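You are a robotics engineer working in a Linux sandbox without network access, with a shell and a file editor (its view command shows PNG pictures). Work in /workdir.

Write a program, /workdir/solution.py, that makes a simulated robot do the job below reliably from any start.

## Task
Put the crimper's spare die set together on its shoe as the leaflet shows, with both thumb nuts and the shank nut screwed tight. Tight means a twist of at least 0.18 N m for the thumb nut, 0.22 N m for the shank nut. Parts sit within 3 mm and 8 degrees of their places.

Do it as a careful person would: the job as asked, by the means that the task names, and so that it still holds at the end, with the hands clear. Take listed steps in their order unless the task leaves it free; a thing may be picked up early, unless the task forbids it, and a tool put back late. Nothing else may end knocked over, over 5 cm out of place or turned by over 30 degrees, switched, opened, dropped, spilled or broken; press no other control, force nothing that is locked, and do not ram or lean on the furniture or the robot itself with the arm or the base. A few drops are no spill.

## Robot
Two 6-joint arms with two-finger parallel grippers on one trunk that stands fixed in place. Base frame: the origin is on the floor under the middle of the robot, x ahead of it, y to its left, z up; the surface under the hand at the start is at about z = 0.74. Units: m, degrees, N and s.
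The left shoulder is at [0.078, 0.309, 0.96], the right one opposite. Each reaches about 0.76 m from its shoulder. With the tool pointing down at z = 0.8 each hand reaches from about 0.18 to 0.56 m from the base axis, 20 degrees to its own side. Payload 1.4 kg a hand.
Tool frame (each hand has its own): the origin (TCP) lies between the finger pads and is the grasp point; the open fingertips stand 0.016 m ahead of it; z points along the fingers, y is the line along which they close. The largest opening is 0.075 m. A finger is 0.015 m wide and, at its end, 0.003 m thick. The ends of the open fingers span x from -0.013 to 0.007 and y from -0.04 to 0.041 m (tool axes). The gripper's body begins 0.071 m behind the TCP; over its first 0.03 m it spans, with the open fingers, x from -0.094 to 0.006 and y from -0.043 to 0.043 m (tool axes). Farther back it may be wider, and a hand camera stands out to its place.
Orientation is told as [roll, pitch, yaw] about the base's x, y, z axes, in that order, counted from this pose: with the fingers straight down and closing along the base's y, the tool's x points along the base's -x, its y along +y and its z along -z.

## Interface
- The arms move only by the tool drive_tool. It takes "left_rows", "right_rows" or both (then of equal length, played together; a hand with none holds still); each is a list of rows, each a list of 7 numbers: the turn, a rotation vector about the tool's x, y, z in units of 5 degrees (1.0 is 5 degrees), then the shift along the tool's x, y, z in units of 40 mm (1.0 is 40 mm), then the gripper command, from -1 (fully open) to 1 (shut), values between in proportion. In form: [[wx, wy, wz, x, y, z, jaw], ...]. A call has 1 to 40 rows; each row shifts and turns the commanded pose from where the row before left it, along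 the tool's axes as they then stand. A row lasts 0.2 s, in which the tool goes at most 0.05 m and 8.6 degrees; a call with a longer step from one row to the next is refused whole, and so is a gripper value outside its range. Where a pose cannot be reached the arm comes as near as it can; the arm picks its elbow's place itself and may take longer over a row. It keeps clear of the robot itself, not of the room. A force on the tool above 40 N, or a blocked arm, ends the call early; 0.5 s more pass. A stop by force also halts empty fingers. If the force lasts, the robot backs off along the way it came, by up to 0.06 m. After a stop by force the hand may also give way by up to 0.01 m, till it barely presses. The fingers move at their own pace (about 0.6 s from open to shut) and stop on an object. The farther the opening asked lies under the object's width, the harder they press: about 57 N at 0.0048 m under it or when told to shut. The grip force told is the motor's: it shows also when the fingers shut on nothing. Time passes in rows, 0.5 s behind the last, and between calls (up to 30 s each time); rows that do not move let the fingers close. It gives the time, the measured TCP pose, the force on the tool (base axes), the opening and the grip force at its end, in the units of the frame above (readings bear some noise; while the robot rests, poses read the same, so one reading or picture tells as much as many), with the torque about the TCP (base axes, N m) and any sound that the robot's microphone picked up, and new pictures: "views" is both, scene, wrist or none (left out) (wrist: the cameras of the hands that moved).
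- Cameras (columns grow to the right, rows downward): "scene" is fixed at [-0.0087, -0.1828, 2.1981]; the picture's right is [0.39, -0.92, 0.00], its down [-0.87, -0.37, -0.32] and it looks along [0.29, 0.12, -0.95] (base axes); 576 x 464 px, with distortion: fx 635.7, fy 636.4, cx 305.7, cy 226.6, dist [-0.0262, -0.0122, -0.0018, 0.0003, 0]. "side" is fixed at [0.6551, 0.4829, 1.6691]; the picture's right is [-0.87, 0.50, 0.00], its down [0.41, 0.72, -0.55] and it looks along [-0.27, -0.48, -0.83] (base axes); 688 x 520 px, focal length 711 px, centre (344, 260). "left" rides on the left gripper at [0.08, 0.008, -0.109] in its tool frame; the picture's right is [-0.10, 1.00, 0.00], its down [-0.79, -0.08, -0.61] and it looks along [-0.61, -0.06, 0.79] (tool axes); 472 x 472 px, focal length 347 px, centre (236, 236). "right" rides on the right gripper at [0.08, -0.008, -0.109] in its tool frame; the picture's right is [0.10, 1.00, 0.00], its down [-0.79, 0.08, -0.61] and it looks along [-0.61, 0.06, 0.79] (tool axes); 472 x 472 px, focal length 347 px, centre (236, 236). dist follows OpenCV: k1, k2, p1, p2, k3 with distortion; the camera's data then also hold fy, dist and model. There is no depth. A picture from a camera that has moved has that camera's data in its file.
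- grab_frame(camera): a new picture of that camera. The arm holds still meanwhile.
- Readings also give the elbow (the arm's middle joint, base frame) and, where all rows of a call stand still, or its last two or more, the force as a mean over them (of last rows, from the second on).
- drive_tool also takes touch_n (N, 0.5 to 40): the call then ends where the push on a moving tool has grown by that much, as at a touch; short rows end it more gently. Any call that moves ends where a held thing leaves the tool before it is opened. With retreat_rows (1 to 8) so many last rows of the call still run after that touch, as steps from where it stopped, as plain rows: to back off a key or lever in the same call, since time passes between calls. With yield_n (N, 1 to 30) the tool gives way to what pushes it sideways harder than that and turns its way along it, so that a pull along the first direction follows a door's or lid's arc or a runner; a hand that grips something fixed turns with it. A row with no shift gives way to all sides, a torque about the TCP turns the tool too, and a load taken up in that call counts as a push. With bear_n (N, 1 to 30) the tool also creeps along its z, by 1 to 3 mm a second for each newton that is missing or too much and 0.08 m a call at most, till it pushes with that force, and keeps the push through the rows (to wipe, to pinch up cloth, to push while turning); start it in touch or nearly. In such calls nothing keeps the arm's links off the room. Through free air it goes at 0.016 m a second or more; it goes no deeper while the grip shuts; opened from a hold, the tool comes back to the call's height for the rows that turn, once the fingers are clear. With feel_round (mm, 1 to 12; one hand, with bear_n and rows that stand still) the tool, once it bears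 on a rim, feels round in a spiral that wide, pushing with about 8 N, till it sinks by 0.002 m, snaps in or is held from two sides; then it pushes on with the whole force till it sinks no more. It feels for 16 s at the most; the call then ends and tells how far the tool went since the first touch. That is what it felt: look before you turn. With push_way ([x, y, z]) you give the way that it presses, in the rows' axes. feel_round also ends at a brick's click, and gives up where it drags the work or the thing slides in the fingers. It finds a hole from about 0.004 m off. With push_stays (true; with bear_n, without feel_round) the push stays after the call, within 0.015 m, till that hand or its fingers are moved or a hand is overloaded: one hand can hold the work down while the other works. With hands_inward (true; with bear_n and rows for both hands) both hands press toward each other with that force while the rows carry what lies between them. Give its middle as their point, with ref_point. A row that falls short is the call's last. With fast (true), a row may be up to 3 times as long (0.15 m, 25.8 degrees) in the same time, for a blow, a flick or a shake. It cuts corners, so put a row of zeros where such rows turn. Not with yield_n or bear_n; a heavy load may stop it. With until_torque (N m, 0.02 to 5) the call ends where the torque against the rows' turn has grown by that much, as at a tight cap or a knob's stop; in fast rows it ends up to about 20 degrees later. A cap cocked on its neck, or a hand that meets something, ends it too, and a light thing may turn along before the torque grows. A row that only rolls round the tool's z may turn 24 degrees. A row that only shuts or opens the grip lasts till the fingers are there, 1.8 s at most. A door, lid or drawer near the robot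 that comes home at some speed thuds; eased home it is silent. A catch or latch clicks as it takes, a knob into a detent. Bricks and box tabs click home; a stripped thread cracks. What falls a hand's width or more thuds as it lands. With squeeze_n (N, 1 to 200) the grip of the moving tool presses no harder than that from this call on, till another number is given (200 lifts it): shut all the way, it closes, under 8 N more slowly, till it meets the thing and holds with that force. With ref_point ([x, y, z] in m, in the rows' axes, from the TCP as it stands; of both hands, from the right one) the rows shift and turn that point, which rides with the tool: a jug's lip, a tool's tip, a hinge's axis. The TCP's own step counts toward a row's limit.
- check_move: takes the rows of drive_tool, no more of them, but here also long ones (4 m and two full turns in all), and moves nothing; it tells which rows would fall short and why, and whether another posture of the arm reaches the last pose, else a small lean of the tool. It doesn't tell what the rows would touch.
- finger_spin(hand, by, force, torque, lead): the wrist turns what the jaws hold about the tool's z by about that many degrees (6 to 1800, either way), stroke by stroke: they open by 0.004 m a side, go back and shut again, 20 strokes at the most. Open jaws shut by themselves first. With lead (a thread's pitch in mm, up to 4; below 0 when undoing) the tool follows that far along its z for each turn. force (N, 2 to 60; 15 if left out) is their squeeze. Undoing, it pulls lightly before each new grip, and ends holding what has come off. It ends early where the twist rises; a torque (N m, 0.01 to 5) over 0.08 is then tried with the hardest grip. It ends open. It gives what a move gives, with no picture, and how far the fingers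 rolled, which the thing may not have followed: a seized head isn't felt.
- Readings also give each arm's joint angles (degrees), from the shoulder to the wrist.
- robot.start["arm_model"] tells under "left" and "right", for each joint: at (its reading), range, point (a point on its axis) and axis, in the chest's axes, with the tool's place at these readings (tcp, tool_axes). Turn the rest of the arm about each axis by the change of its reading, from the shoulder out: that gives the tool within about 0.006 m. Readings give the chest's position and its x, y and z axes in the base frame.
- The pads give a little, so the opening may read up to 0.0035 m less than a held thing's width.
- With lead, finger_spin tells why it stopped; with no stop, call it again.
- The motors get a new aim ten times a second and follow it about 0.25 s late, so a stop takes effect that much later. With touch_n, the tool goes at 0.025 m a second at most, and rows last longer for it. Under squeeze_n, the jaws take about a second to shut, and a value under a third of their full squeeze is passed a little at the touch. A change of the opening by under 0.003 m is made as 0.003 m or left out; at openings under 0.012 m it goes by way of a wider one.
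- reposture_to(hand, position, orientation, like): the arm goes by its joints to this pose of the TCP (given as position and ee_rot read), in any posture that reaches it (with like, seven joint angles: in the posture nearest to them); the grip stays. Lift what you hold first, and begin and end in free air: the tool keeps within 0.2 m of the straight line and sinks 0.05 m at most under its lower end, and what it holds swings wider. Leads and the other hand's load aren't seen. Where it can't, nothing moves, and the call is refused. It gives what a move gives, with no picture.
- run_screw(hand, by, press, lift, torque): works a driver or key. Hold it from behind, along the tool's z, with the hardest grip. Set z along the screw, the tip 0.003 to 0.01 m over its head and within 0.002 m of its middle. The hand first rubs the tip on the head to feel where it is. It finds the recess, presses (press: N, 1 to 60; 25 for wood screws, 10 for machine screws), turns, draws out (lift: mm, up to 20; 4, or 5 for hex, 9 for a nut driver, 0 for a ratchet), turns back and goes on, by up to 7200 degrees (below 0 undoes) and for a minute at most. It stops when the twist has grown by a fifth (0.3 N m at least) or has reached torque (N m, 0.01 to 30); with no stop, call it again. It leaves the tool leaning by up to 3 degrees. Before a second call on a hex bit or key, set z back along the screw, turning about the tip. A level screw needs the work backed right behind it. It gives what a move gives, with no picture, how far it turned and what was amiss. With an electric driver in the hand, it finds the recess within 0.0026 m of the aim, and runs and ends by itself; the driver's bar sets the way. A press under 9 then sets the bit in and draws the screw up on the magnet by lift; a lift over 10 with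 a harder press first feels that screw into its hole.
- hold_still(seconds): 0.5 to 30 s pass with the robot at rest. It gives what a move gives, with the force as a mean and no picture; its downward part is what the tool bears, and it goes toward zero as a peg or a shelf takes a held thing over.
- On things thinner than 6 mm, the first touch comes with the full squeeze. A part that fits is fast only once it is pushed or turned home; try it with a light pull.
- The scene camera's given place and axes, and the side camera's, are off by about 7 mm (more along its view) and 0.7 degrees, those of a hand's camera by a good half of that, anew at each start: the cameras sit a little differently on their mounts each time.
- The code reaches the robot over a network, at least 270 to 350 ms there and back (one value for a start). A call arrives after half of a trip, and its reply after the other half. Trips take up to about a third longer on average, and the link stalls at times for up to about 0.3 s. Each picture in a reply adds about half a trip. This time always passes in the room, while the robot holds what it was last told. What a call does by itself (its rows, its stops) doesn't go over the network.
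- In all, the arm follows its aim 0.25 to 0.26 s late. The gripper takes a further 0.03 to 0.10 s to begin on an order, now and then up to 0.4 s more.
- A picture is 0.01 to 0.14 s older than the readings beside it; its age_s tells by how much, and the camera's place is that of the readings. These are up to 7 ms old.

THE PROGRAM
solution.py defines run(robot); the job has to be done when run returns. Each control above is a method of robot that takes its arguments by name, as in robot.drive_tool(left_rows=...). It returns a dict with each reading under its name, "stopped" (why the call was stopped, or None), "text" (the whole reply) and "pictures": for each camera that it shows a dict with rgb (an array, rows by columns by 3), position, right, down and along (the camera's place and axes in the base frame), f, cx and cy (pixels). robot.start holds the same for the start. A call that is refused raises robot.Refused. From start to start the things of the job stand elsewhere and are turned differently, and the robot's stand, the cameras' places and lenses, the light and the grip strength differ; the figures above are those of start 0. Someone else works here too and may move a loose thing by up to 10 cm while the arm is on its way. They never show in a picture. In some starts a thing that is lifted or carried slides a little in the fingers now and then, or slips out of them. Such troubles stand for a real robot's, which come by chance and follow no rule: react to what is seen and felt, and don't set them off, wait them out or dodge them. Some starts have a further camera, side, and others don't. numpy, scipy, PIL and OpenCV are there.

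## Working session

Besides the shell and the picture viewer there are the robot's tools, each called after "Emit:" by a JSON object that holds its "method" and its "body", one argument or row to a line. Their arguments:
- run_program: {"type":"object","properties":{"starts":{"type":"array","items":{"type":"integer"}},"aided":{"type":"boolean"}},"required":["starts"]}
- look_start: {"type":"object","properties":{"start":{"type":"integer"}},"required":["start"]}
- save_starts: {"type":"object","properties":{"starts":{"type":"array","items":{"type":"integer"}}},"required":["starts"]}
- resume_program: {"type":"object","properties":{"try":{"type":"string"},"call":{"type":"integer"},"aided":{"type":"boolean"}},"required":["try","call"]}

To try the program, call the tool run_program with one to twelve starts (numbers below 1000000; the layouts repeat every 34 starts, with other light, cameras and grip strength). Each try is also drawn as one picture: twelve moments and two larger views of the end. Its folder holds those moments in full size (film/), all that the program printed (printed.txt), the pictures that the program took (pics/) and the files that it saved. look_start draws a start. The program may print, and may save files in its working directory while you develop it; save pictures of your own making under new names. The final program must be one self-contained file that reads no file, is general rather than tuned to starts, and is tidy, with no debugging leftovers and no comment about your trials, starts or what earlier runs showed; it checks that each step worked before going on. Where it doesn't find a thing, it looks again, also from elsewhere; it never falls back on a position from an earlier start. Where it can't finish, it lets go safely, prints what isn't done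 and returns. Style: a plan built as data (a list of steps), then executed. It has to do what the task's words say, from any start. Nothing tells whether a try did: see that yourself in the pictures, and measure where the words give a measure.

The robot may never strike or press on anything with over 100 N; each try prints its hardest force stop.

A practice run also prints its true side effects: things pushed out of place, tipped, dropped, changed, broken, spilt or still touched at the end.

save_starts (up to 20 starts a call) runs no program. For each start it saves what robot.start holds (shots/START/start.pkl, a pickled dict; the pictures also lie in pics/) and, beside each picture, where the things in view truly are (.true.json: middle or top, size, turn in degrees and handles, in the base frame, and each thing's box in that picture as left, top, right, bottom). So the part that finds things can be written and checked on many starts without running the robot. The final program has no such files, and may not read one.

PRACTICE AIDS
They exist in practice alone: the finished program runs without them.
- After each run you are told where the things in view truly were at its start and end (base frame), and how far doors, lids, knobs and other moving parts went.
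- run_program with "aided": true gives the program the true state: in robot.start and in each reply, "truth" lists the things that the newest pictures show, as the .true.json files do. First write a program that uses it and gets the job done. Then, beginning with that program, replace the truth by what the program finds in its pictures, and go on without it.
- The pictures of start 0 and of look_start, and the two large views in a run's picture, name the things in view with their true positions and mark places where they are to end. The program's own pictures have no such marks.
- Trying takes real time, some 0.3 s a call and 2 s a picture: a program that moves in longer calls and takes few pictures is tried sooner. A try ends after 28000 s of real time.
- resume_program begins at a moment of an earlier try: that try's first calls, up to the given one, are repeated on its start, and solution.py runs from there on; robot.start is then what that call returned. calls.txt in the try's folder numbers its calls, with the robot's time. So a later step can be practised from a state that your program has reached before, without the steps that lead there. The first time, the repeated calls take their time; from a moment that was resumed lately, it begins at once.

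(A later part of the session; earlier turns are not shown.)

```bash
cd /workdir; cat parts/10_geometry.py parts/20_shapes.py parts/25_kinds.py
```

```text
"""Put the crimper's die set together on its shoe.

The hand cameras measure every part by fitting its edges.  One Kalman filter holds those
measurements together with the errors of the arms' readings.  A planner picks hands and grips
(setting a part down in between where it has to be turned over or passed on), and each step of
PLAN is checked in a picture before the next begins.
"""
import heapq
import itertools
from dataclasses import dataclass, field
from functools import cached_property

import cv2
import numpy as np
from scipy.spatial import ConvexHull
from scipy.spatial.transform import Rotation

MM = 0.001
DEG = np.pi / 180
TABLE = 0.74
X, Y, Z = np.eye(3)


class Trouble(Exception):
    """Something did not go as meant; the step may be tried anew."""


# ------------------------------------------------------------------ geometry

def rotation(vector):
    return cv2.Rodrigues(np.asarray(vector, float))[0]


def pose(R=np.eye(3), p=(0, 0, 0)):
    T = np.eye(4)
    T[:3, :3], T[:3, 3] = R, p
    return T


def turned(axis, degrees):
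    return pose(rotation(axis * degrees * DEG))


def shifted(x=0.0, y=0.0, z=0.0):
    return pose(p=(x, y, z))


def invert(T):
    return pose(T[:3, :3].T, -T[:3, :3].T @ T[:3, 3])


def apply(T, points):
    return points @ T[:3, :3].T + T[:3, 3]


def nudge(T, step):
    """T shifted by step[:3] and turned about its own origin by step[3:]."""
    return pose(rotation(step[3:]) @ T[:3, :3], T[:3, 3] + step[:3])


def gap(A, B):
    """The step that nudges B onto A."""
    return np.r_[A[:3, 3] - B[:3, 3], Rotation.from_matrix(A[:3, :3] @ B[:3, :3].T).as_rotvec()]


def skew(v):
    return np.array([[0, -v[2], v[1]], [v[2], 0, -v[0]], [-v[1], v[0], 0]])


def length(v):
    return float(np.linalg.norm(v))


def spread(mm, degrees):
    """Covariance of a pose from its standard deviations."""
    return np.diag(np.r_[np.broadcast_to(mm, 3) * MM, np.broadcast_to(degrees, 3) * DEG] ** 2)


def twice(R):
    """R acting on both halves of a step."""
    return np.kron(np.eye(2), R)


# ------------------------------------------------------------------ kinematics

FINGERS_DOWN = np.diag([-1.0, 1.0, -1.0])
ARM_BASE = {"left": np.array([0.06, 0.3, 0.96]), "right": np.array([0.06, -0.3, 0.96])}
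SHOULDER, UPPER_ARM, FOREARM, WRIST_LINK, ELBOW_KINK = 0.02, 0.264, 0.25224, 0.074, 13.761 * DEG
WRIST_TO_TOOL = np.array([0.0442, 0.0, 0.1663])
JOINT_LOW = np.array([-100, -40, 15, -88, -88, -118]) * DEG
JOINT_HIGH = np.array([100, 118, 152, 88, 88, 118]) * DEG


def tool_axes(heading, tilt):
    """The tool facing along heading, with its fingers swung forward by tilt (degrees)."""
    return rotation(Z * heading * DEG) @ rotation(-Y * tilt * DEG) @ FINGERS_DOWN


def chain(side, q):
    """The tool's pose, and a point on and the direction of each joint's axis."""
    swing = rotation(Z * q[0])
    slopes = np.cumsum([q[1], q[2] - ELBOW_KINK, q[3] + ELBOW_KINK])
    links = np.c_[np.sin(slopes), np.zeros(3), np.cos(slopes)] * [[UPPER_ARM], [FOREARM], [WRIST_LINK]]
    points = ARM_BASE[side] + np.cumsum([np.zeros(3), X * SHOULDER, *links, np.zeros(3)], axis=0) @ swing.T
    wrist = swing @ rotation(Y * (slopes[2] - np.pi))
    R = wrist @ rotation(X * q[4]) @ FINGERS_DOWN @ rotation(Z * q[5])
    axes = np.array([Z, swing[:, 1], swing[:, 1], swing[:, 1], wrist[:, 0], R[:, 2]])
    return pose(R, points[5] + R @ WRIST_TO_TOOL), points, axes


def forward(side, q):
    return chain(side, q)[0]


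def inverse(side, T):
    """Joint angles that put the tool at T, or None if it is too far."""
    wrist = T[:3, 3] - T[:3, :3] @ WRIST_TO_TOOL - ARM_BASE[side]
    swing = np.arctan2(wrist[1], wrist[0])
    R = rotation(-Z * swing) @ T[:3, :3]
    lean = np.arcsin(np.clip(R[1, 2], -1, 1))
    slope = np.pi + np.arctan2(-R[0, 2], -R[2, 2])
    out = np.hypot(wrist[0], wrist[1]) - SHOULDER - WRIST_LINK * np.sin(slope)
    up = wrist[2] - WRIST_LINK * np.cos(slope)
    cosine = (out ** 2 + up ** 2 - UPPER_ARM ** 2 - FOREARM ** 2) / (2 * UPPER_ARM * FOREARM)
    if abs(cosine) > 1:
        return None
    bend = np.arccos(cosine)
    shoulder = np.arctan2(out, up) - np.arctan2(FOREARM * np.sin(bend), UPPER_ARM + FOREARM * cosine)
    elbow = bend + ELBOW_KINK
    return np.array([swing, shoulder, elbow, slope - shoulder - elbow, lean, np.arctan2(R[1, 0], R[1, 1])])


# ------------------------------------------------------------------ shapes

class Solid:
    """A convex body."""

    def __init__(self, corners):
        self.corners = np.array(corners, float) * MM
        hull = ConvexHull(self.corners)
        self.planes, self.triangles = np.unique(hull.equations.round(7), axis=0), self.corners[hull.simplices]

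    def skin(self, spacing):
        """Points all over the surface, about spacing mm apart."""
        points = []
        for triangle in self.triangles:
            steps = int(np.linalg.norm(triangle - np.roll(triangle, 1, axis=0), axis=1).max() / MM / spacing * 2) + 1
            shares = [(i, j, steps - i - j) for i in range(steps + 1) for j in range(steps + 1 - i)]
            points.append(np.array(shares) @ triangle / steps)
        points = np.vstack(points)
        return np.vstack([self.corners, points[np.unique(np.round(points / MM / spacing), axis=0, return_index=True)[1]]])

    def contains(self, points):
        return (points @ self.planes[:, :3].T + self.planes[:, 3] < 0).all(axis=1)

    def crossed(self, eye, points, grown):
        """Which sight lines from eye to points pass through the body."""
        room = grown - self.planes[:, :3] @ eye - self.planes[:, 3]
        rate = (points - eye) @ self.planes[:, :3].T + 1e-12
        reach = room / rate
        enters = np.where(rate < 0, reach, 0).max(axis=1)
        leaves = np.where(rate > 0, reach, 1).min(axis=1)
        return enters < np.minimum(leaves, 1)


class Shape:
    """Edges to look for in pictures, and solids that hide things and are in the way.  Built in mm."""

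    def __init__(self, spacing):
        self.spacing = spacing
        self.edges, self.flanks, self.solids = [], [], []
        self.samples = np.zeros((0, 7))

    def _edge(self, points, tangents):
        number = np.full(len(points), len(self.edges))
        self.edges.append(points)
        self.samples = np.vstack([self.samples, np.c_[points * MM, tangents, number]])
        return self

    def line(self, *corners):
        for a, b in zip(np.array(corners[:-1], float), np.array(corners[1:], float)):
            count = max(2, round(length(b - a) / self.spacing))
            self._edge(a + np.outer((np.arange(count) + 0.5) / count, b - a),
                       np.tile((b - a) / length(b - a), (count, 1)))
        return self

    def loop(self, corners):
        return self.line(*corners, corners[0])

    def ring(self, radius, z, x=0, y=0):
        angles = np.linspace(0, 2 * np.pi, max(14, int(2 * np.pi * radius / min(self.spacing, 2))), endpoint=False)
        cos, sin = np.cos(angles), np.sin(angles)
        return self._edge(np.c_[x + radius * cos, y + radius * sin, 0 * cos + z], np.c_[-sin, cos, 0 * cos])

    def solid(self, corners):
        self.solids.append(Solid(corners))
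        return self

    def block(self, xs, ys, zs):
        return self.solid(list(itertools.product(xs, ys, zs)))

    def box(self, xs, ys, zs):
        corners = [(xs[0], ys[0]), (xs[1], ys[0]), (xs[1], ys[1]), (xs[0], ys[1])]
        for z in zs:
            self.loop([(x, y, z) for x, y in corners])
        for x, y in corners:
            self.line((x, y, zs[0]), (x, y, zs[1]))
        return self.block(xs, ys, zs)

    def rod(self, radius, zs, x=0, y=0):
        angles = np.linspace(0, 2 * np.pi, 24, endpoint=False)
        return self.solid([(x + radius * np.cos(a), y + radius * np.sin(a), z) for a in angles for z in zs])

    def drum(self, radius, zs, rims=(), x=0, y=0):
        for z in rims:
            self.ring(radius, z, x, y)
        heights = np.arange(zs[0] + 0.5, zs[1], min(self.spacing, 2))
        self.flanks.append((np.array([x, y]) * MM, radius * MM, heights * MM))
        return self.rod(radius, zs, x, y)

    @property
    def corners(self):
        return np.vstack([solid.corners for solid in self.solids])

    def skin(self, spacing):
        return np.vstack([solid.skin(spacing) for solid in self.solids])

    def hides(self, eye, points, grown):
        hidden = np.zeros(len(points), bool)
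        for solid in self.solids:
            hidden |= solid.crossed(eye, points, grown)
        return hidden

    def outline(self, eye):
        """Rows of point, tangent and edge number, for the edges that show from eye."""
        rows = [self.samples]
        for centre, radius, heights in self.flanks:
            towards = eye[:2] - centre
            half = np.arccos(min(1.0, radius / length(towards)))
            for sign in (-1, 1):
                angle = np.arctan2(towards[1], towards[0]) + sign * half
                x, y = centre + radius * np.array([np.cos(angle), np.sin(angle)])
                rows.append([(x, y, z, 0, 0, 1, len(self.edges) + len(rows)) for z in heights])
        rows = np.vstack(rows)
        return rows[~self.hides(eye, rows[:, :3], -0.12 * MM)]


def shoe_shape():
    shape = Shape(3).box((-100, 100), (-46, 46), (0, SHOE_TOP)).ring(4.3, SHOE_TOP, 0, PIN_LINE)
    shape.loop([(x, DIE_LINE + y, SHOE_TOP) for x, y in ((-20.65, -18.65), (20.65, -18.65),
                                                         (20.65, 18.65), (-20.65, 18.65))])
    for sign in (-1, 1):
        shape.ring(8.6, SHOE_TOP, sign * PILLAR_OFFSET, DIE_LINE)
        shape.drum(2.5, (SHOE_TOP, SHOE_TOP + 20), (SHOE_TOP + 20,), sign * STUD_OFFSET, DIE_LINE)
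        shape.block((sign * 100, sign * 122), (-11, 11), (0, 11))
    return shape


def block_shape():
    half = [(20, 0), (20, 5.3), (12, 5.3), (12, 23), (3.7, 23), (3.7, 18)]
    profile = half + [(-x, z) for x, z in half[::-1]]
    shape = Shape(1.8).block((-20, 20), (-18, 18), (0, 5.3)).block((-12, 12), (-18, 18), (0, 18))
    for sign in (-1, 1):
        shape.loop([(x, sign * 18, z) for x, z in profile]).block((sign * 3.7, sign * 12), (-18, 18), (0, 23))
    for x, z in profile:
        shape.line((x, -18, z), (x, 18, z))
    return shape


def plate_shape():
    shape = Shape(3).box((-96, 96), (-20, 20), (0, 12)).drum(10.2, (12, 20), (20,)).ring(6, 20)
    return shape.ring(8.8, 12, -PILLAR_OFFSET).ring(8.8, 12, PILLAR_OFFSET)


def rest_shape():
    shape = Shape(3).box((-70, 70), (-12, 12), (0, 6))
    return shape.box((-52, -36), (-28, 28), (0, 14)).box((36, 52), (-28, 28), (0, 14))


def leaflet_shape():
    face = [(-210, 0, 2), (210, 0, 2), (210, 130, 265), (-210, 130, 265)]
    return Shape(6).loop(face).solid(face + [(x, y, 0) for x in (-210, 210) for y in (0, 193)])


def fingers_shape(width):
    """The fingers in the tool's frame at this opening, as the hand's camera sees them."""
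    shape = Shape(2.5).block((-20, 9), (-90, 90), (-100, -55))
    for sign in (-1, 1):
        face = width / MM / 2 + 0.7
        inner = [(x, sign * face, z) for x, z in ((-9.5, 12.3), (-16.8, 6), (-28.5, -12), (-41, -32))]
        outer = [(7, sign * (face + y), z) for y, z in ((1.8, 13.3), (5.8, -10), (14.3, -32))]
        root = [(7, sign * face, -58), (7, sign * (face + 32), -58), (-70, sign * face, -58)]
        shape.line(*inner).line((7, sign * face, 13.3), *outer)
        shape.solid(inner[:3] + outer[:2] + [(7, sign * face, 13.3), (7, sign * face, -12)])
        shape.solid(inner[2:] + outer[1:] + [(7, sign * face, -10)] + root)
    return shape


SHOE_TOP, DIE_LINE, PIN_LINE, STUD_OFFSET, PILLAR_OFFSET = 24, 5.3, -31.7, 31, 76
SHAPES = {
    "shoe": shoe_shape(),
    "leaflet": leaflet_shape(),
    "holder": Shape(4).box((-75, 75), (-65, 65), (0, 28)),
    "board": Shape(4).box((-105, 105), (-75, 75), (0, 8)),
    "rest": rest_shape(),
    "die block": block_shape(),
    "clamp": Shape(1.5).box((-18, 18), (-14, 14), (0, 9.8)).ring(3.5, 9.8).ring(3.5, 0),
    "thumb nut": Shape(1.5).drum(12.3, (4.5, 14), (4.5, 14)).ring(3.26, 14).rod(6, (0, 4.5)),
    "stop pin": Shape(1).drum(7, (13, 26), (13,)).ring(6.2, 27).drum(3.9, (0, 13), (0.5,)),
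    "pillar": Shape(2).drum(8, (2.5, 90.5), (90.5,)).ring(6, 93).rod(6, (0, 93)),
    "spring": Shape(1.5).drum(13, (2.5, 43), (2.5, 43)).ring(9.2, 43),
    "punch plate": plate_shape(),
    "punch": Shape(1.2).drum(8, (37, 46.2), (37,)).ring(7.2, 47).drum(5, (12, 37)).drum(3, (0, 12), (0.5,)),
    "shank nut": Shape(1.5).drum(17, (0.5, 22.8), (0.5, 22.8)).drum(7.9, (22.8, 42.8), (42.8,)).ring(12.8, 0.5),
}


# ------------------------------------------------------------------ kinds of things

@dataclass
class Pinch:
    """A place to take a part, in its frame (mm): the fingers meet at centre, along axis."""
    centre: tuple
    axis: np.ndarray
    width: float
    depths: tuple = (8, 4)
    cost: float = 0.0


@dataclass(eq=False)
class Grip:
    """The tool's pose in a part's frame."""
    T: np.ndarray
    pinch: Pinch
    cost: float


@dataclass(eq=False)
class Kind:
    name: str
    shape: Shape
    colours: tuple
    pinches: tuple = ()
    round: bool = False
    reversible: bool = False
    weight: float = 0.0
    topples: tuple = ()

    @property
    def height(self):
        return self.shape.corners[:, 2].max()

    @cached_property
    def rests(self):
        """The poses in which the part lies on a level surface, its middle over the origin; upright first."""
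        poses = []
        for axis, angle in ((Y, 0), *self.topples):
            T = turned(axis, angle) @ shifted(z=-self.height / 2)
            poses.append(shifted(z=-apply(T, self.shape.corners)[:, 2].min()) @ T)
        return poses

    @cached_property
    def grips(self):
        grips = []
        for pinch, angle, aside in itertools.product(self.pinches, range(0, 360, 10), (0, 4)):
            along = rotation(pinch.axis * angle * DEG) @ -Z
            R = np.c_[np.cross(pinch.axis, along), pinch.axis, along]
            for rank, depth in enumerate(pinch.depths):
                T = pose(R, (pinch.centre - R @ (aside, 0, FINGERTIP - depth)) * MM)
                hand = apply(T, hand_at((pinch.width + 1.5) * MM))
                if not any(solid.contains(hand).any() for solid in self.shape.solids):
                    grips.append(Grip(T, pinch, pinch.cost + 0.5 * rank + 0.08 * aside))
        return grips

    def equivalents(self, T):
        """The poses in which the part looks just as it does at T."""
        if not self.round:
            poses = [T, T @ turned(Z, 180)]
        elif abs(T[2, 2]) > 0.95:
            poses = [T @ turned(Z, angle) for angle in range(0, 360, 15)]
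        else:
            level = np.arctan2(T[2, 1], T[2, 0]) / DEG
            poses = [T @ turned(Z, level), T @ turned(Z, level + 180)]
        over = shifted(z=self.height) @ turned(Y, 180)
        return poses + [U @ over for U in poses if self.reversible]


SHOE = Kind("shoe", SHAPES["shoe"], ("grey",))
LEAFLET = Kind("leaflet", SHAPES["leaflet"], ("grey",))
HOLDER = Kind("holder", SHAPES["holder"], ("wood",))
BOARD = Kind("board", SHAPES["board"], ("wood",))
REST = Kind("rest", SHAPES["rest"], ("wood",))
BLOCK = Kind("die block", SHAPES["die block"], ("grey",),
             (Pinch((0, 0, 16), X, 24, (6, 3)), Pinch((0, 0, 12), Y, 36, (6, 3), 0.3)),
             topples=((X, 90), (Y, 180), (Y, 114)))
CLAMP = Kind("clamp", SHAPES["clamp"], ("grey",),
             (Pinch((0, 0, 7), Y, 28, (3.5, 2)), Pinch((0, 0, 7), X, 36, (3.5, 2))),
             reversible=True, topples=((X, 90), (Y, 90)))
THUMB_NUT = Kind("thumb nut", SHAPES["thumb nut"], ("yellow",), (Pinch((0, 0, 10), Y, 24.6, (5, 3)),),
                 round=True, topples=((Y, 180), (Y, 90)))
PIN = Kind("stop pin", SHAPES["stop pin"], ("red",), (Pinch((0, 0, 21), Y, 14, (5, 3)),),
           round=True, topples=((Y, 90), (Y, 77), (Y, 180)))
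PILLAR = Kind("pillar", SHAPES["pillar"], ("grey",), (Pinch((0, 0, 78), Y, 16, (10, 4)),),
              round=True, reversible=True, topples=((Y, 90),))
SPRING = Kind("spring", SHAPES["spring"], ("yellow",), (Pinch((0, 0, 33), Y, 26, (10, 6)),),
              round=True, reversible=True, topples=((Y, 90),))
PLATE = Kind("punch plate", SHAPES["punch plate"], ("blue",),
             (Pinch((0, 0, 8), Y, 40, (4.5, 3)), Pinch((0, 0, 17.5), X, 20.4, (4, 3), 1.0)))
PUNCH = Kind("punch", SHAPES["punch"], ("grey",), (Pinch((0, 0, 42), Y, 16, (5, 3)),),
             round=True, topples=((Y, 82), (Y, 180)))
SHANK_NUT = Kind("shank nut", SHAPES["shank nut"], ("grey",),
                 (Pinch((0, 0, 14), Y, 34, (8, 4)), Pinch((0, 0, 36), Y, 15.8, (7, 4), 0.3)),
                 round=True, topples=((Y, 91), (Y, 114), (Y, 180)))
```

```bash
cd /workdir; cat parts/30_pictures.py parts/40_estimate.py parts/50_arm.py parts/55_terrain.py
```

```text
# ------------------------------------------------------------------ pictures

@dataclass
class Match:
    """A shape fitted to a picture: its pose before the camera and what the edges tell about it."""
    T: np.ndarray
    information: np.ndarray = field(default_factory=lambda: np.zeros((6, 6)))
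    pull: np.ndarray = field(default_factory=lambda: np.zeros(6))
    support: float = 0.0
    count: int = 0


class Picture:
    """One picture.  All poses here are in its camera's frame."""

    EDGE_NOISE, EDGE_BIAS = 0.7, 0.3

    def __init__(self, shot):
        self.rgb = shot["rgb"]
        self.image = cv2.GaussianBlur(self.rgb.astype(np.float32), (0, 0), 0.6)
        self.focal = np.array([shot["f"], shot.get("fy", shot["f"])])
        self.centre = np.array([shot["cx"], shot["cy"]]) - 0.5
        self.distortion = np.array(shot.get("dist", np.zeros(5)), float)
        self.free = np.ones(self.rgb.shape[:2], bool)
        self._edge_maps = None

    def _distorted(self, flat):
        k1, k2, p1, p2, k3 = self.distortion
        x, y = flat[..., 0], flat[..., 1]
        r = np.minimum(x * x + y * y, 1)
        gain = 1 + r * (k1 + r * (k2 + r * k3))
        return np.stack([x * gain + 2 * p1 * x * y + p2 * (r + 2 * x * x),
                         y * gain + 2 * p2 * x * y + p1 * (r + 2 * y * y)], axis=-1)

    def project(self, points):
        flat = points[..., :2] / np.maximum(points[..., 2:], 0.005)
        return (self._distorted(flat) if self.distortion.any() else flat) * self.focal + self.centre

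    def ray(self, pixel):
        flat = (np.asarray(pixel) - self.centre) / self.focal
        return np.r_[2 * flat - self._distorted(flat), 1]

    def shows(self, pixels, border=3):
        rows, columns = self.free.shape
        u, v = np.round(pixels).astype(int).T
        inside = (u >= border) & (u < columns - border) & (v >= border) & (v < rows - border)
        return inside & self.free[np.clip(v, 0, rows - 1), np.clip(u, 0, columns - 1)]

    def silhouette(self, shape, T, grown=0):
        mask = np.zeros(self.free.shape, np.uint8)
        for solid in shape.solids:
            corners = apply(T, solid.corners)
            if corners[:, 2].max() > 0.02:
                pixels = np.clip(self.project(corners), -4000, 4000)
                cv2.fillConvexPoly(mask, cv2.convexHull(np.round(pixels * 4).astype(np.int32)), 1, shift=2)
        if grown:
            disc = cv2.getStructuringElement(cv2.MORPH_ELLIPSE, (2 * abs(grown) + 1,) * 2)
            mask = cv2.dilate(mask, disc) if grown > 0 else cv2.erode(mask, disc)
        return mask > 0

    def _traced(self, outline, T):
        """Places, pixels and pixel normals of an outline's points, and which of them can be used."""
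        points = apply(T, outline[:, :3])
        pixels = self.project(points)
        along = self.project(points + outline[:, 3:6] @ T[:3, :3].T * 1e-4) - pixels
        size = np.linalg.norm(along, axis=1) + 1e-12
        usable = self.shows(pixels) & (points[:, 2] > 0.02) & (size * points[:, 2] > 0.25e-4 * self.focal[0])
        return points, pixels, np.c_[-along[:, 1], along[:, 0]] / size[:, None], usable

    def visible(self, shape, T, others=()):
        outline = shape.outline(invert(T)[:3, 3])
        outline = outline[self._traced(outline, T)[3]]
        for other, U in others:
            back = invert(U)
            outline = outline[~other.hides(back[:3, 3], apply(back @ T, outline[:, :3]), -0.3 * MM)]
        return outline

    def _nearest_edges(self, pixels, normals, blur):
        """Distance along each normal to the likeliest edge, and how far it can be trusted."""
        offsets = np.arange(-int(2 * blur + 2), int(2 * blur + 2) + 0.1, 0.5)
        lines = pixels[:, None] + offsets[:, None] * normals[:, None]
        along = 1.2 * np.c_[normals[:, 1], -normals[:, 0]][:, None]
        profile = sum(cv2.remap(self.image, (lines + k * along).astype(np.float32), None, cv2.INTER_CUBIC,
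                                borderMode=cv2.BORDER_REPLICATE) for k in (-1, 0, 1)) / 3
        slope = np.linalg.norm(profile[:, 2:] - profile[:, :-2], axis=2)
        before, here, after = slope[:, :-2], slope[:, 1:-1], slope[:, 2:]
        worth = ((here >= before) & (here > after)) * here / (here + 12) * np.exp(-0.5 * (offsets[2:-2] / blur) ** 2)
        best = np.arange(len(pixels)), worth.argmax(axis=1)
        a, b, c = before[best], here[best], after[best]
        fraction = np.clip(0.25 * (a - c) / np.minimum(a - 2 * b + c, -1e-6), -0.25, 0.25)
        return offsets[2:-2][best[1]] + fraction, (worth[best] > 0) * b * b / (b * b + 36)

    def fit(self, shape, expected, covariance, others=(), start=None, blurs=(3, 2, 2, 1.2, 1, 1)):
        """Pull the shape onto the picture's edges, held back by what was expected."""
        T = expected if start is None else start
        stiffness = np.linalg.inv(covariance + spread(0.01, 0.01))
        for turn, blur in enumerate(blurs):
            if turn % 3 == 0:
                outline = self.visible(shape, T, others)
                if len(outline) < 10:
                    return Match(T)
                members = outline[:, 6, None] == np.unique(outline[:, 6])
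            points, pixels, normals, usable = self._traced(outline, T)
            offsets, trust = self._nearest_edges(pixels, normals, blur)
            scaled = normals * self.focal
            push = np.c_[scaled, -(scaled * points[:, :2]).sum(axis=1) / points[:, 2]] / points[:, 2:]
            J = np.c_[push, np.cross(points - T[:3, 3], push), offsets]
            back, step = stiffness @ gap(expected, T), np.zeros(6)
            for _ in range(3):
                misses = offsets - J[:, :6] @ step
                weights = trust * usable / (1 + (misses / (0.6 * blur)) ** 2) ** 2 / self.EDGE_NOISE ** 2
                weighted = J * weights[:, None]
                shared = members.T @ weighted
                normal = J.T @ weighted - shared.T @ (shared / (weights @ members + self.EDGE_BIAS ** -2)[:, None])
                step = np.linalg.solve(normal[:6, :6] + stiffness, normal[:6, 6] + back)
            T = nudge(T, step)
        support = np.mean(trust * np.exp(-0.5 * ((offsets - J[:, :6] @ step) / 0.7) ** 2))
        return Match(T, normal[:6, :6], normal[:6, 6] - normal[:6, :6] @ step, support, len(outline))

    def edge_maps(self):
        """For eight directions, how clearly each pixel lies on an edge across that direction."""
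        if self._edge_maps is None:
            gx, gy = (cv2.Sobel(self.image, -1, *order) / 8 for order in ((1, 0), (0, 1)))
            xx, xy, yy = (gx * gx).sum(axis=2), (gx * gy).sum(axis=2), (gy * gy).sum(axis=2)
            power = xx + yy + 1e-6
            strength = np.sqrt(power) / (np.sqrt(power) + 6) * self.free
            self._edge_maps = []
            for angle in np.arange(8) * np.pi / 8:
                c, s = np.cos(angle), np.sin(angle)
                share = (c * c * xx + 2 * c * s * xy + s * s * yy) / power
                self._edge_maps.append(cv2.GaussianBlur((strength * (share ** 4 - 0.25)).astype("f4"), (0, 0), 1.3))
        return self._edge_maps

    def slide(self, shape, T, reach, others=()):
        """Slide the shape over the picture by up to reach pixels; gives the best agreement and its pose."""
        outline = self.visible(shape, T, others)
        if len(outline) < 10:
            return 0.0, T
        points, pixels, normals, _ = self._traced(outline[::1 + len(outline) // 200], T)
        directions = np.round(np.arctan2(normals[:, 1], normals[:, 0]) * 8 / np.pi).astype(int) % 8
        maps, size = self.edge_maps(), 2 * reach + 1
        total = np.zeros((size, size), np.float32)
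        for (u, v), direction in zip(np.round(pixels).astype(int) - reach, directions):
            patch = maps[direction][max(v, 0):v + size, max(u, 0):u + size]
            total[max(-v, 0):, max(-u, 0):][:patch.shape[0], :patch.shape[1]] += patch
        moved = np.array(np.unravel_index(total.argmax(), total.shape))[::-1] - reach
        old = points.mean(axis=0)
        new = old + np.r_[moved / self.focal * old[2], 0]
        return total.max() / len(pixels), pose(rotation(np.cross(old, new) / length(old) / length(new))) @ T

    def locate(self, shape, expected, covariance, others=()):
        """Fit the shape, trying it in many poses first where it is only roughly known."""
        distance = max(expected[2, 3], 0.08)
        reach = 3 * np.sqrt(np.linalg.eigvalsh(covariance[:2, :2])[-1]) * self.focal[0] / distance
        size = np.abs(shape.samples[:, :3]).max() * self.focal[0] / distance
        warp = size * (np.sqrt(np.trace(covariance[3:, 3:])) + np.sqrt(covariance[2, 2]) / distance)
        starts = [expected]
        if reach > 4 or warp > 3:
            steps = np.random.default_rng(0).multivariate_normal(np.zeros(6), covariance, int(min(40, 2 * warp)))
            steps[:, :2] = steps[:, 2:3] * expected[:2, 3] / distance
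            tried = [self.slide(shape, nudge(expected, step), int(min(reach + 2, 100)), others)
                     for step in [np.zeros(6), *steps]]
            starts += [T for _, T in sorted(tried, key=lambda entry: -entry[0])[:3]]
        matches = [self.fit(shape, expected, covariance, others, start) for start in starts]
        return max(matches, key=lambda match: match.support * match.count ** 0.5)


# ------------------------------------------------------------------ the filter

STATES = 180


class Frame:
    """A pose relative to a parent, whose error is six of the filter's states."""

    size = 6

    def __init__(self):
        self.parent, self.T, self.states = None, np.eye(4), None

    def placed(self):
        """The pose in the base frame, and the twist that each state gives it."""
        above, J = self.parent.placed() if self.parent else (np.eye(4), np.zeros((6, STATES)))
        T, R = above @ self.T, above[:3, :3]
        J[:, self.states] = np.block([[R, skew(T[:3, 3]) @ R], [np.zeros((3, 3)), R]])
        return T, J

    @property
    def pose(self):
        return self.parent.pose @ self.T if self.parent else self.T

    def correct(self, step):
        self.T = nudge(self.T, step)


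class Joints:
    """An arm's tool frame.  Each joint's reading is off by an offset, a slope, backlash and a drift."""

    size = 24
    MIDDLE = np.array([0, 30, 90, 50, 0, 0]) * DEG
    OFFSET = np.array([1.5, 1.8, 2.2, 2.8, 2.8, 2.8]) * DEG
    SLOPE = np.array([0.025, 0.02, 0.02, 0.025, 0.025, 0.006])
    BACKLASH = np.array([0.17, 0.02, 0.0, 0.02, 0.08, 0.1]) * DEG
    DRIFT = np.array([0.12, 0.18, 0.2, 0.3, 0.3, 0.3]) * DEG
    DRIFT_TRAVEL = 60 * DEG
    PRIOR = np.diag(np.r_[OFFSET, SLOPE, np.full(6, 0.08 * DEG), DRIFT] ** 2)

    def __init__(self, side, reading):
        self.side, self.reading, self.heading, self.states = side, reading, np.zeros(6), None
        self.terms = np.array([np.zeros(6), np.zeros(6), self.BACKLASH, np.zeros(6)])

    def _weights(self, q, heading):
        drift = np.exp(-length(q - self.reading) / self.DRIFT_TRAVEL)
        return np.array([np.ones(6), q - self.MIDDLE, -heading, np.full(6, drift)])

    def true(self, reading, heading):
        """The true angles at this reading, with the joints last moved the ways of heading."""
        return reading + (self._weights(reading, heading) * self.terms).sum(axis=0)

    def reading_for(self, q, heading=np.zeros(6)):
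        rough = q - self.terms[0] - self.terms[1] * (q - self.MIDDLE)
        return rough + q - self.true(rough, heading)

    @property
    def q(self):
        return self.true(self.reading, self.heading)

    @property
    def pose(self):
        return forward(self.side, self.q)

    def placed(self):
        T, points, axes = chain(self.side, self.q)
        J = np.zeros((6, STATES))
        J[:, self.states] = (np.tile(np.c_[np.cross(points, axes), axes].T, 4)
                             * self._weights(self.reading, self.heading).ravel())
        return T, J

    def correct(self, step):
        self.terms += step.reshape(4, 6)


class Filter:
    """A Kalman filter over the errors of all frames."""

    def __init__(self):
        self.frames, self.P = [], np.zeros((STATES, STATES))

    def add(self, frame, covariance=0.0):
        first = sum(other.size for other in self.frames)
        frame.states = slice(first, first + frame.size)
        self.P[frame.states, frame.states] = covariance
        self.frames.append(frame)
        return frame

    def attach(self, frame, parent, T, covariance):
        """Start afresh on a frame, at T in its parent's frame."""
        frame.parent, frame.T = parent, T
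        self.P[frame.states] = self.P[:, frame.states] = 0
        self.P[frame.states, frame.states] = covariance

    def loosen(self, frame, covariance):
        self.P[frame.states, frame.states] += covariance

    def moved(self, joints, reading):
        """Take a new reading of an arm; the farther it went, the less is known of its drift."""
        kept = np.exp(-length(reading - joints.reading) / joints.DRIFT_TRAVEL)
        drift = slice(joints.states.stop - 6, joints.states.stop)
        joints.reading = reading
        joints.terms[3] *= kept
        self.P[drift] *= kept
        self.P[:, drift] *= kept
        self.P[drift, drift] += np.diag((1 - kept ** 2) * joints.DRIFT ** 2 + (0.04 * DEG) ** 2)

    @staticmethod
    def _relative(frame, viewer):
        (T, J), (V, K) = frame.placed(), viewer.placed()
        H = J - K
        H[:3] -= skew(T[:3, 3]) @ H[3:]
        return invert(V) @ T, twice(V[:3, :3].T) @ H

    def expect(self, frame, viewer):
        """Where frame should be as seen from viewer, and the covariance of that."""
        T, H = self._relative(frame, viewer)
        return T, H @ self.P @ H.T

    def update(self, frame, camera, match):
        total = np.zeros(STATES)
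        for _ in range(3):
            T, H = self._relative(frame, camera)
            gain = self.P @ H.T @ np.linalg.inv(np.eye(6) + match.information @ H @ self.P @ H.T)
            step = gain @ (match.pull + match.information @ (gap(match.T, T) + H @ total)) - total
            total += step
            for each in self.frames:
                each.correct(step[each.states])
        self.P -= gain @ match.information @ H @ self.P
        self.P = (self.P + self.P.T) / 2


# ------------------------------------------------------------------ arms

def axes_pose(shot):
    u, _, vt = np.linalg.svd(np.c_[shot["right"], shot["down"], shot["along"]])
    return pose(u @ vt, shot["position"])


def read_pose(reply, side):
    R = Rotation.from_euler("xyz", reply[side + "_ee_rot"], degrees=True).as_matrix() @ FINGERS_DOWN
    return pose(R, reply[side + "_position"])


class Arm:
    """Drives one arm along paths of true joint angles, leading each joint by its friction."""

    OPEN = 0.075
    FRICTION = np.array([0.22, 0.7, 0.48, 0.38, 0.38, 0.4]) * DEG
    STIFFNESS = np.array([80, 80, 80, 10, 10, 10.0])

    def __init__(self, robot, side, filter):
        self.robot, self.side, self.filter = robot, side, filter
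        self.aim = read_pose(robot.start, side)
        self.joints = filter.add(Joints(side, inverse(side, self.aim)), Joints.PRIOR)
        self.camera = filter.add(Frame())
        mount = invert(self.aim) @ axes_pose(robot.start["pictures"][side])
        filter.attach(self.camera, self.joints, mount, spread(3, 0.3))
        self.wanted, self.lead = self.joints.q, np.zeros(6)
        self.opening, self.width = self.OPEN, robot.start[side + "_width"]
        self.held, self.reply = None, robot.start

    @property
    def pose(self):
        return self.joints.pose

    def solve(self, T, margin=1.0):
        """True joint angles for the tool at T, or None if that is not within reach by margin degrees."""
        q = inverse(self.side, T)
        if q is not None:
            reading = self.joints.reading_for(q)
            if (np.minimum(reading - JOINT_LOW, JOINT_HIGH - reading) > margin * DEG).all():
                return q
        return None

    def reach(self, T):
        q = self.solve(T)
        if q is None:
            raise Trouble(f"the {self.side} arm does not reach")
        return q

    def _rows_to(self, reading, push):
        """Rows that take the commanded pose to where it holds the arm at reading, pressing down by push (N)."""
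        T, points, axes = chain(self.side, reading)
        weight = self.held.kind.weight if self.held else 0.0
        torques = np.cross(axes, T[:3, 3] - points)[:, 2] * (weight - push)
        aim = forward(self.side, reading + self.FRICTION * self.lead + torques / self.STIFFNESS)
        step = gap(aim, self.aim)
        count = int(max(length(step[:3]) / 0.048, length(step[3:]) / (8.3 * DEG))) + 1
        rows = []
        for _ in range(count):
            back = self.aim[:3, :3].T
            rows.append([*(back @ step[3:] / count / (5 * DEG)), *(back @ step[:3] / count / 0.04),
                         1 - 2 * self.opening / self.OPEN])
            self.aim = nudge(self.aim, step / count)
        return [[float(value) for value in row] for row in rows]

    def rows(self, path, pace=1.0, push=0.0):
        """Rows through the joint angles of path; at pace 1 the tool goes about 0.2 m a second."""
        rows = []
        for goal in path:
            step = gap(forward(self.side, goal), forward(self.side, self.wanted))
            size = max(length(step[:3]) / 0.04, length(step[3:]) / (7 * DEG), max(abs(goal - self.wanted)) / (8 * DEG))
            moving = abs(goal - self.wanted) > 0.06 * DEG
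            self.lead[moving] = self.joints.heading[moving] = np.sign(goal - self.wanted)[moving]
            for q in np.linspace(self.wanted, goal, int(size / pace) + 2)[1:]:
                rows += self._rows_to(self.joints.reading_for(q, self.joints.heading), push)
            self.wanted = goal
        return rows

    def pause(self, count=1):
        return [[0.0] * 6 + [float(1 - 2 * self.opening / self.OPEN)]] * count

    def drive(self, rows, **options):
        for first in range(0, len(rows), 40):
            self.note(self.robot.drive_tool(**{self.side + "_rows": rows[first:first + 40]}, views="none", **options))
            if self.reply["stopped"] or any("out of reach" in key for key in self.reply):
                self.aim = read_pose(self.reply, self.side)
                self.wanted, self.lead = self.joints.q, np.zeros(6)
                raise Trouble(f"the {self.side} arm stopped: {self.reply['stopped'] or 'out of reach'}")

    def note(self, reply):
        self.reply, self.width = reply, reply[self.side + "_width"]
        reading = inverse(self.side, read_pose(reply, self.side))
        self.filter.moved(self.joints, self.joints.reading if reading is None else reading)

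    def move(self, path, pace=1.0):
        """Go through free air, and correct the commanded pose for what the arm is off at the end."""
        self.drive(self.rows(path, pace) + self.pause())
        miss = gap(self.pose, forward(self.side, self.wanted))
        surely = length(miss[:3]) > 4 * MM or length(miss[3:]) > 1.2 * DEG
        self.aim = nudge(self.aim, miss * (0.9 if surely else 0.2))

    def relax(self):
        """Stop pushing, and stay where the arm is."""
        self.wanted, self.lead = self.joints.q, np.zeros(6)
        return self._rows_to(self.joints.reading, self.held.kind.weight if self.held else 0.0)

    def fingers(self, opening):
        self.opening = min(opening, self.OPEN)
        return self.pause()

    def picture(self):
        picture = Picture(self.robot.grab_frame(camera=self.side)["pictures"][self.side])
        picture.free = ~picture.silhouette(fingers_shape(self.width), invert(self.camera.T), 2)
        return picture


# ------------------------------------------------------------------ obstacles

def hand_points():
    """Points on the hand, as three sets: one finger at no opening, the rest of the hand, and a unit ball."""
    tip = [(x, y, z) for xs, ys, z in (((-7, 7), (0, 3), 16), ((-14, 7), (0, 4), 8), ((-29, 7), (0, 7), -10))
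           for x in xs for y in ys]
    root = [(x, y, z) for xs, ys, z in (((-29, 7), (0, 7), -10), ((-50, 8), (0, 16), -32), ((-94, 9), (0, 42), -55))
            for x in xs for y in ys]
    body = (Shape(1).block((-98, 12), (-62, 62), (-100, -55)).rod(36, (-200, -100), -44)
            .block((62, 99), (-26, 26), (-132, -92)).block((-20, 70), (-12, 12), (-135, -113)))
    ball = np.array([p for p in itertools.product((-1, 0, 1), repeat=3) if any(p)], float)
    return (np.vstack([Solid(tip).skin(4), Solid(root).skin(9)]), body.skin(16),
            ball / np.linalg.norm(ball, axis=1, keepdims=True))


FINGERTIP = 16
FINGER, HAND_BODY, BALL = hand_points()


def hand_at(opening):
    finger = FINGER + Y * opening / 2
    return np.vstack([finger, finger * (1, -1, 1), HAND_BODY])


class Terrain:
    """The height of everything on the table, mapped again with each of several margins around it."""

    CORNER, CELLS = np.array([0.0, -0.85]), (1050, 1700)
    MARGINS = (2, 3, 5, 8, 12, 20, 32)
    DECK_EDGE, DECK_TOP = 0.15, 0.9

    def __init__(self, things):
        heights = np.full(self.CELLS, TABLE, np.float32)
        heights[:int(self.DECK_EDGE / MM)] = self.DECK_TOP
        for thing in things:
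            for solid in thing.shape.solids:
                self._draw(heights, solid, thing.pose)
        self.maps = []
        for grown in range(1, self.MARGINS[-1] + 1):
            brush = cv2.getStructuringElement(cv2.MORPH_CROSS if grown % 2 else cv2.MORPH_RECT, (3, 3))
            heights = cv2.dilate(heights, brush)
            if grown in self.MARGINS:
                self.maps.append(heights)

    def _draw(self, heights, solid, T):
        cells = np.round((apply(T, solid.corners)[:, :2] - self.CORNER) / MM).astype(np.int32)
        low, high = np.maximum(cells.min(axis=0), 0), np.minimum(cells.max(axis=0) + 1, self.CELLS)
        if (high <= low).any():
            return
        mask = np.zeros(high - low, np.uint8)
        cv2.fillConvexPoly(mask, cv2.convexHull(np.ascontiguousarray((cells - low)[:, ::-1], np.int32)), 1)
        x, y = (np.mgrid[low[0]:high[0], low[1]:high[1]].T * MM + self.CORNER).T
        top = np.full(x.shape, apply(T, solid.corners)[:, 2].max())
        for a, b, c, d in solid.planes @ invert(T):
            if c > 0.3:
                top = np.minimum(top, -(a * x + b * y + d) / c)
        window = heights[low[0]:high[0], low[1]:high[1]]
        window[:] = np.maximum(window, top * mask)

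    def _cells(self, points):
        return tuple(np.clip(np.round((points[:, :2] - self.CORNER) / MM), 0, np.array(self.CELLS) - 1).astype(int).T)

    def height(self, points, margin):
        """The highest ground within margin mm of each point."""
        return self.maps[self.MARGINS.index(margin)][self._cells(points)]

    def clearance(self, points):
        """The widest margin (mm) that all these points keep."""
        rows, columns = self._cells(points)
        z = points[:, 2]
        for margin, heights in zip(self.MARGINS[::-1], self.maps[::-1]):
            near = z < heights[rows, columns] + margin * MM
            if not near.any():
                return margin
            rows, columns, z = rows[near], columns[near], z[near]
        return 0

    def room(self, side, q, points):
        """The clearance of an arm at q whose hand, with its load, is made of points."""
        T, joints, _ = chain(side, q)
        centres = [joints[4], joints[3], 0.7 * joints[3] + 0.3 * joints[2], 0.4 * joints[3] + 0.6 * joints[2]]
        return self.clearance(np.vstack([apply(T, points)] + [centre + 0.045 * BALL for centre in centres]))
```

```bash
cd /workdir; cat parts/60_world.py parts/70_planner.py parts/75_routes.py
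```

```text
# ------------------------------------------------------------------ the world

class Thing(Frame):
    def __init__(self, kind):
        super().__init__()
        self.kind, self.shape = kind, kind.shape
        self.known = self.seated = False
        self.match, self.missed = None, False


class World:
    """The things on the table, all placed in the shoe's frame, and the arms that look at them."""

    THINGS = (SHOE, LEAFLET, HOLDER, BOARD, REST, PLATE, SPRING, SPRING, PILLAR, PILLAR, SHANK_NUT, BLOCK,
              CLAMP, CLAMP, THUMB_NUT, THUMB_NUT, PIN, PUNCH)

    def __init__(self, robot):
        self.robot, self.filter = robot, Filter()
        self.arms = [Arm(robot, side, self.filter) for side in ARM_BASE]
        self.things = [self.filter.add(Thing(kind)) for kind in self.THINGS]
        self.shoe = self.things[0]

    def all(self, kind):
        return [thing for thing in self.things if thing.kind is kind]

    def terrain(self, without=None):
        held = [arm.held for arm in self.arms]
        return Terrain([thing for thing in self.things if thing.known and thing not in held and thing is not without])

    def put(self, thing, T, covariance):
        """Note that thing lies at T in the base frame."""
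        self.filter.attach(thing, self.shoe, invert(self.shoe.pose) @ T, covariance)
        thing.known = True

    def calibrate_camera(self, arm, picture):
        """Find how the camera sits on the hand from where the fingers show."""
        picture.free[:] = True
        match = picture.locate(fingers_shape(arm.width), *self.filter.expect(arm.joints, arm.camera))
        if match.support > 0.6:
            self.filter.update(arm.joints, arm.camera, match)
        return match.support > 0.6

    def in_front_of(self, shape, T, camera, besides=None):
        """The known things that may hide a shape at T from the camera, with their poses before it."""
        def cone(shape, T):
            corners = apply(T, shape.corners)
            middle = corners.mean(axis=0)
            radius = np.linalg.norm(corners - middle, axis=1).max()
            return middle / length(middle), np.arcsin(min(1.0, radius / length(middle)))

        back, (way, angle), others = invert(camera.pose), cone(shape, T), []
        for thing in self.things:
            if thing.known and thing is not besides:
                other_way, other_angle = cone(thing.shape, back @ thing.pose)
                if np.arccos(np.clip(way @ other_way, -1, 1)) < angle + other_angle:
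                    others.append((thing.shape, back @ thing.pose))
        return others

    def measure(self, thing, picture, camera):
        """Fit one known thing in a picture and, if it is there, learn from that."""
        T, covariance = self.filter.expect(thing, camera)
        others = self.in_front_of(thing.shape, T, camera, thing)
        thing.match = None
        if len(picture.visible(thing.shape, T, others)) < 20:
            return False
        match = picture.locate(thing.shape, T, covariance, others)
        miss = gap(match.T, T)
        if match.count >= 15 and match.support > 0.5 and miss @ np.linalg.solve(covariance + spread(0.3, 0.3), miss) < 30:
            self.filter.update(thing, camera, match)
            thing.match = match
        return thing.match is not None

    def look(self, arm):
        """Take a picture and measure everything known that it shows, the largest things first."""
        picture, back = arm.picture(), invert(arm.camera.pose)
        shown = {}
        for thing in self.things:
            thing.match = None
            if thing.known and thing.kind is not LEAFLET and length((back @ thing.pose)[:3, 3]) < 0.5:
                shown[thing] = len(picture.visible(thing.shape, back @ thing.pose)) * thing.shape.spacing
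        for thing in sorted(shown, key=lambda thing: -shown[thing] * (3 if thing is self.shoe else 1)):
            if shown[thing]:
                self.measure(thing, picture, arm.camera)
        return picture


# ------------------------------------------------------------------ planning

@dataclass(eq=False)
class Seat:
    """Where a part belongs: at T in the frame of a thing.  Heights and play are in mm."""
    on: Thing
    T: np.ndarray
    entry: float = 0.0
    drops: tuple = (0,)
    play: float = 2.0

    @property
    def pose(self):
        return self.on.pose @ self.T


@dataclass
class Hold:
    """One way for an arm to have a part in its fingers at one place."""
    cost: float
    arm: Arm
    grip: Grip
    part: np.ndarray
    opening: float
    drop: float


@dataclass
class Transfer:
    pick: Hold
    place: Hold
    seat: Seat


def raised(T, mm):
    return shifted(z=mm * MM) @ T


class Planner:
    """Finds the cheapest series of picks and placings that takes a part to its seat."""

    CRAMPED = {2: 2.5, 3: 1.2, 5: 0.4, 8: 0.1}
    REGRIP = 3.0
    SPOTS = ((0.34, 0.0), (0.36, -0.22), (0.36, 0.22))

    def __init__(self, world, part):
        self.world, self.part, self.kind = world, part, part.kind
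        self.terrain = world.terrain(without=part)

    @staticmethod
    def strain(arm, q):
        """What it costs to work near the end of a joint's range or with a straight elbow."""
        reading = arm.joints.reading_for(q)
        slack = np.minimum(reading - JOINT_LOW, JOINT_HIGH - reading) / DEG
        return (np.maximum(0, 1 - slack / (12, 12, 35, 8, 12, 15)) ** 2).sum() * 4

    def holds(self, T, terrain, gaps, rise, drops=(0,), care=1.0):
        """For each arm and grip, the best way to hold the part at T."""
        tries = {}
        for part, grip in itertools.product(self.kind.equivalents(T), self.kind.grips):
            tool = part @ grip.T
            tilt = np.arctan2(-tool[2, 0], -tool[2, 2]) / DEG
            if -45 < tilt < 72 and abs(tool[2, 1]) < 0.55:
                for arm in self.world.arms:
                    q = arm.solve(tool, 3)
                    if q is not None:
                        cost = care * ((tilt - 5) / 40) ** 2 + self.strain(arm, q) + 0.1 * q[5] ** 2 + grip.cost / 2
                        tries.setdefault((arm, grip), []).append((cost, part))
        holds = {}
        for (arm, grip), entries in tries.items():
            best = Hold(np.inf, arm, grip, T, 0.0, 0.0)
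            for (cost, part), drop in itertools.product(sorted(entries, key=lambda entry: entry[0]), drops):
                cost += 0.1 * drop
                if cost >= best.cost or arm.solve(raised(part @ grip.T, rise)) is None:
                    continue
                q = arm.solve(raised(part @ grip.T, drop))
                for spare in gaps if q is not None else ():
                    opening = (grip.pinch.width + 2 * spare) * MM
                    room = terrain.room(arm.side, q, hand_at(opening))
                    if room and cost + self.CRAMPED.get(room, 0) < best.cost:
                        best = Hold(cost + self.CRAMPED.get(room, 0), arm, grip, part, opening, drop)
            if best.cost < np.inf:
                holds[arm, grip] = best
        return holds

    def free_seats(self):
        """Poses in which the part could be laid down on free table."""
        shoe = self.world.shoe.pose
        x, y = np.mgrid[shoe[0, 3] - 0.18:shoe[0, 3] + 0.05:0.01, -0.4:0.4:0.01]
        points = np.c_[x.ravel(), y.ravel(), np.full(x.size, TABLE)]
        ring = BALL[BALL[:, 2] == 0]
        crowding = sum(self.terrain.height(points + offset * reach, 32) > TABLE + MM
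                       for offset in ring for reach in (0.005, 0.04, 0.07))
        skin = self.kind.shape.skin(8)
        for spot in self.SPOTS:
            place = points[np.argmin(np.linalg.norm(points[:, :2] - spot, axis=1) + 0.02 * crowding)]
            for rest in self.kind.rests:
                alike = self.kind.round and abs(rest[2, 2]) > 0.95
                for yaw in range(0, 1 if alike else 360 if self.kind.round else 180, 30):
                    T = shifted(*place) @ turned(Z, yaw) @ rest
                    if self.terrain.height(apply(T, skin), 12).max() < TABLE + MM:
                        yield Seat(self.world.shoe, invert(shoe) @ T)

    def placings(self, seat, care):
        return self.holds(seat.pose, self.terrain, (3,), seat.entry + 20, seat.drops, care)

    def first_transfer(self, goal):
        """The first transfer of the best series."""
        last = self.placings(goal, 2.0)
        picks = self.holds(self.part.pose, self.world.terrain(), (9, 5.5, 3.5), 40)
        queue, order, stops = [], itertools.count(), None

        def extend(cost, picks, seat, places, first):
            pairs = [(picks[key].cost + places[key].cost, picks[key], places[key]) for key in picks if key in places]
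            if pairs:
                extra, pick, place = min(pairs, key=lambda pair: pair[0])
                heapq.heappush(queue, (cost + extra, next(order), seat, first or Transfer(pick, place, seat)))

        extend(0.0, picks, goal, last, None)
        if queue and queue[0][0] < min(hold.cost for hold in picks.values()) + self.REGRIP + 1:
            return queue[0][3]
        stops = {seat: self.placings(seat, 1.0) for seat in self.free_seats()}
        for seat, places in stops.items():
            extend(self.REGRIP, picks, seat, places, None)
        while queue:
            cost, _, seat, first = heapq.heappop(queue)
            if seat is goal:
                return first
            if seat in stops:
                picks = stops.pop(seat)
                extend(cost, picks, goal, last, first)
                for other, places in stops.items():
                    extend(cost + self.REGRIP, picks, other, places, first)
        raise Trouble(f"no way to take the {self.kind.name} to its place")


# ------------------------------------------------------------------ getting about

def load_points(arm):
    """The hand as it is now, with what it holds."""
    points = hand_at(max(arm.opening, arm.width))
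    return np.vstack([points, apply(arm.held.T, arm.held.shape.skin(8))]) if arm.held else points


def route(arm, terrain, goal, margin=20):
    """Joint angles that lead the arm to goal: straight up out of the things, across, and straight down."""
    points = load_points(arm)

    def room(q):
        return terrain.room(arm.side, q, points)

    def climb(q):
        steps, start = [q], forward(arm.side, q)
        while room(steps[-1]) < margin and len(steps) < 10:
            higher = arm.solve(raised(start, 15 * len(steps)))
            if higher is None:
                break
            steps.append(higher)
        return steps

    def least_room(a, b):
        return min(room(q) for q in np.linspace(a, b, int(max(abs(b - a)) / (2 * DEG)) + 2))

    up, down = climb(arm.wanted), climb(goal)[::-1]
    a, b = up[-1], down[0]
    needed = min(margin * 0.6, room(a), room(b))
    detours = np.random.default_rng(0).normal(size=(150, 6)) * (12, 15, 15, 15, 0, 0) * DEG
    vias = [a + share * (b - a) + detour - np.array([0, 8, 0, 0, 0, 0]) * DEG
            for share, detour in zip(itertools.cycle((0.2, 0.5, 0.8)), detours)]
    vias = [via for via in vias if arm.solve(forward(arm.side, via)) is not None]
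    if least_room(a, b) >= needed:
        return up[1:] + down
    for via in sorted(vias, key=lambda via: length((via - a)[:4]) + length((via - b)[:4])):
        if room(via) >= needed and least_room(a, via) >= needed and least_room(via, b) >= needed:
            return up[1:] + [via] + down
    raise Trouble(f"no free way for the {arm.side} arm")


def viewpoint(world, terrain, target, arms, distances, margin=20, avoid=()):
    """An arm and its joint angles from which its camera sees target well, unlike from the poses in avoid."""
    sight = np.array([-np.sin(19 * DEG), 0, np.cos(19 * DEG)])
    options = []
    for arm in arms:
        outward = np.arctan2(*(target - ARM_BASE[arm.side])[1::-1]) / DEG
        for turn, tilt, distance in itertools.product(range(-90, 91, 30), range(-15, 46, 10), distances):
            R = tool_axes(outward + turn, tilt)
            T = pose(R, target - R @ (arm.camera.T[:3, 3] + distance * sight))
            q = arm.solve(T, 3)
            if q is not None:
                alike = sum(max(0.0, 1 - length(gap(T, U)[3:]) / (50 * DEG)) for U in avoid)
                cost = (tilt / 35) ** 2 + (turn / 90) ** 2 + 12 * distance + 0.3 * length(q - arm.wanted) + 4 * alike
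                options.append((cost, arm, q, apply(T, arm.camera.T[:3, 3])))
    points = hand_at(Arm.OPEN)
    for _, arm, q, eye in sorted(options, key=lambda option: option[0]):
        line = np.linspace(target, eye, 60)
        line = line[np.linalg.norm(line - target, axis=1) > 0.035]
        if terrain.room(arm.side, q, points) >= margin and terrain.clearance(line) >= 3:
            return arm, q
    raise Trouble("no place to look from")
```

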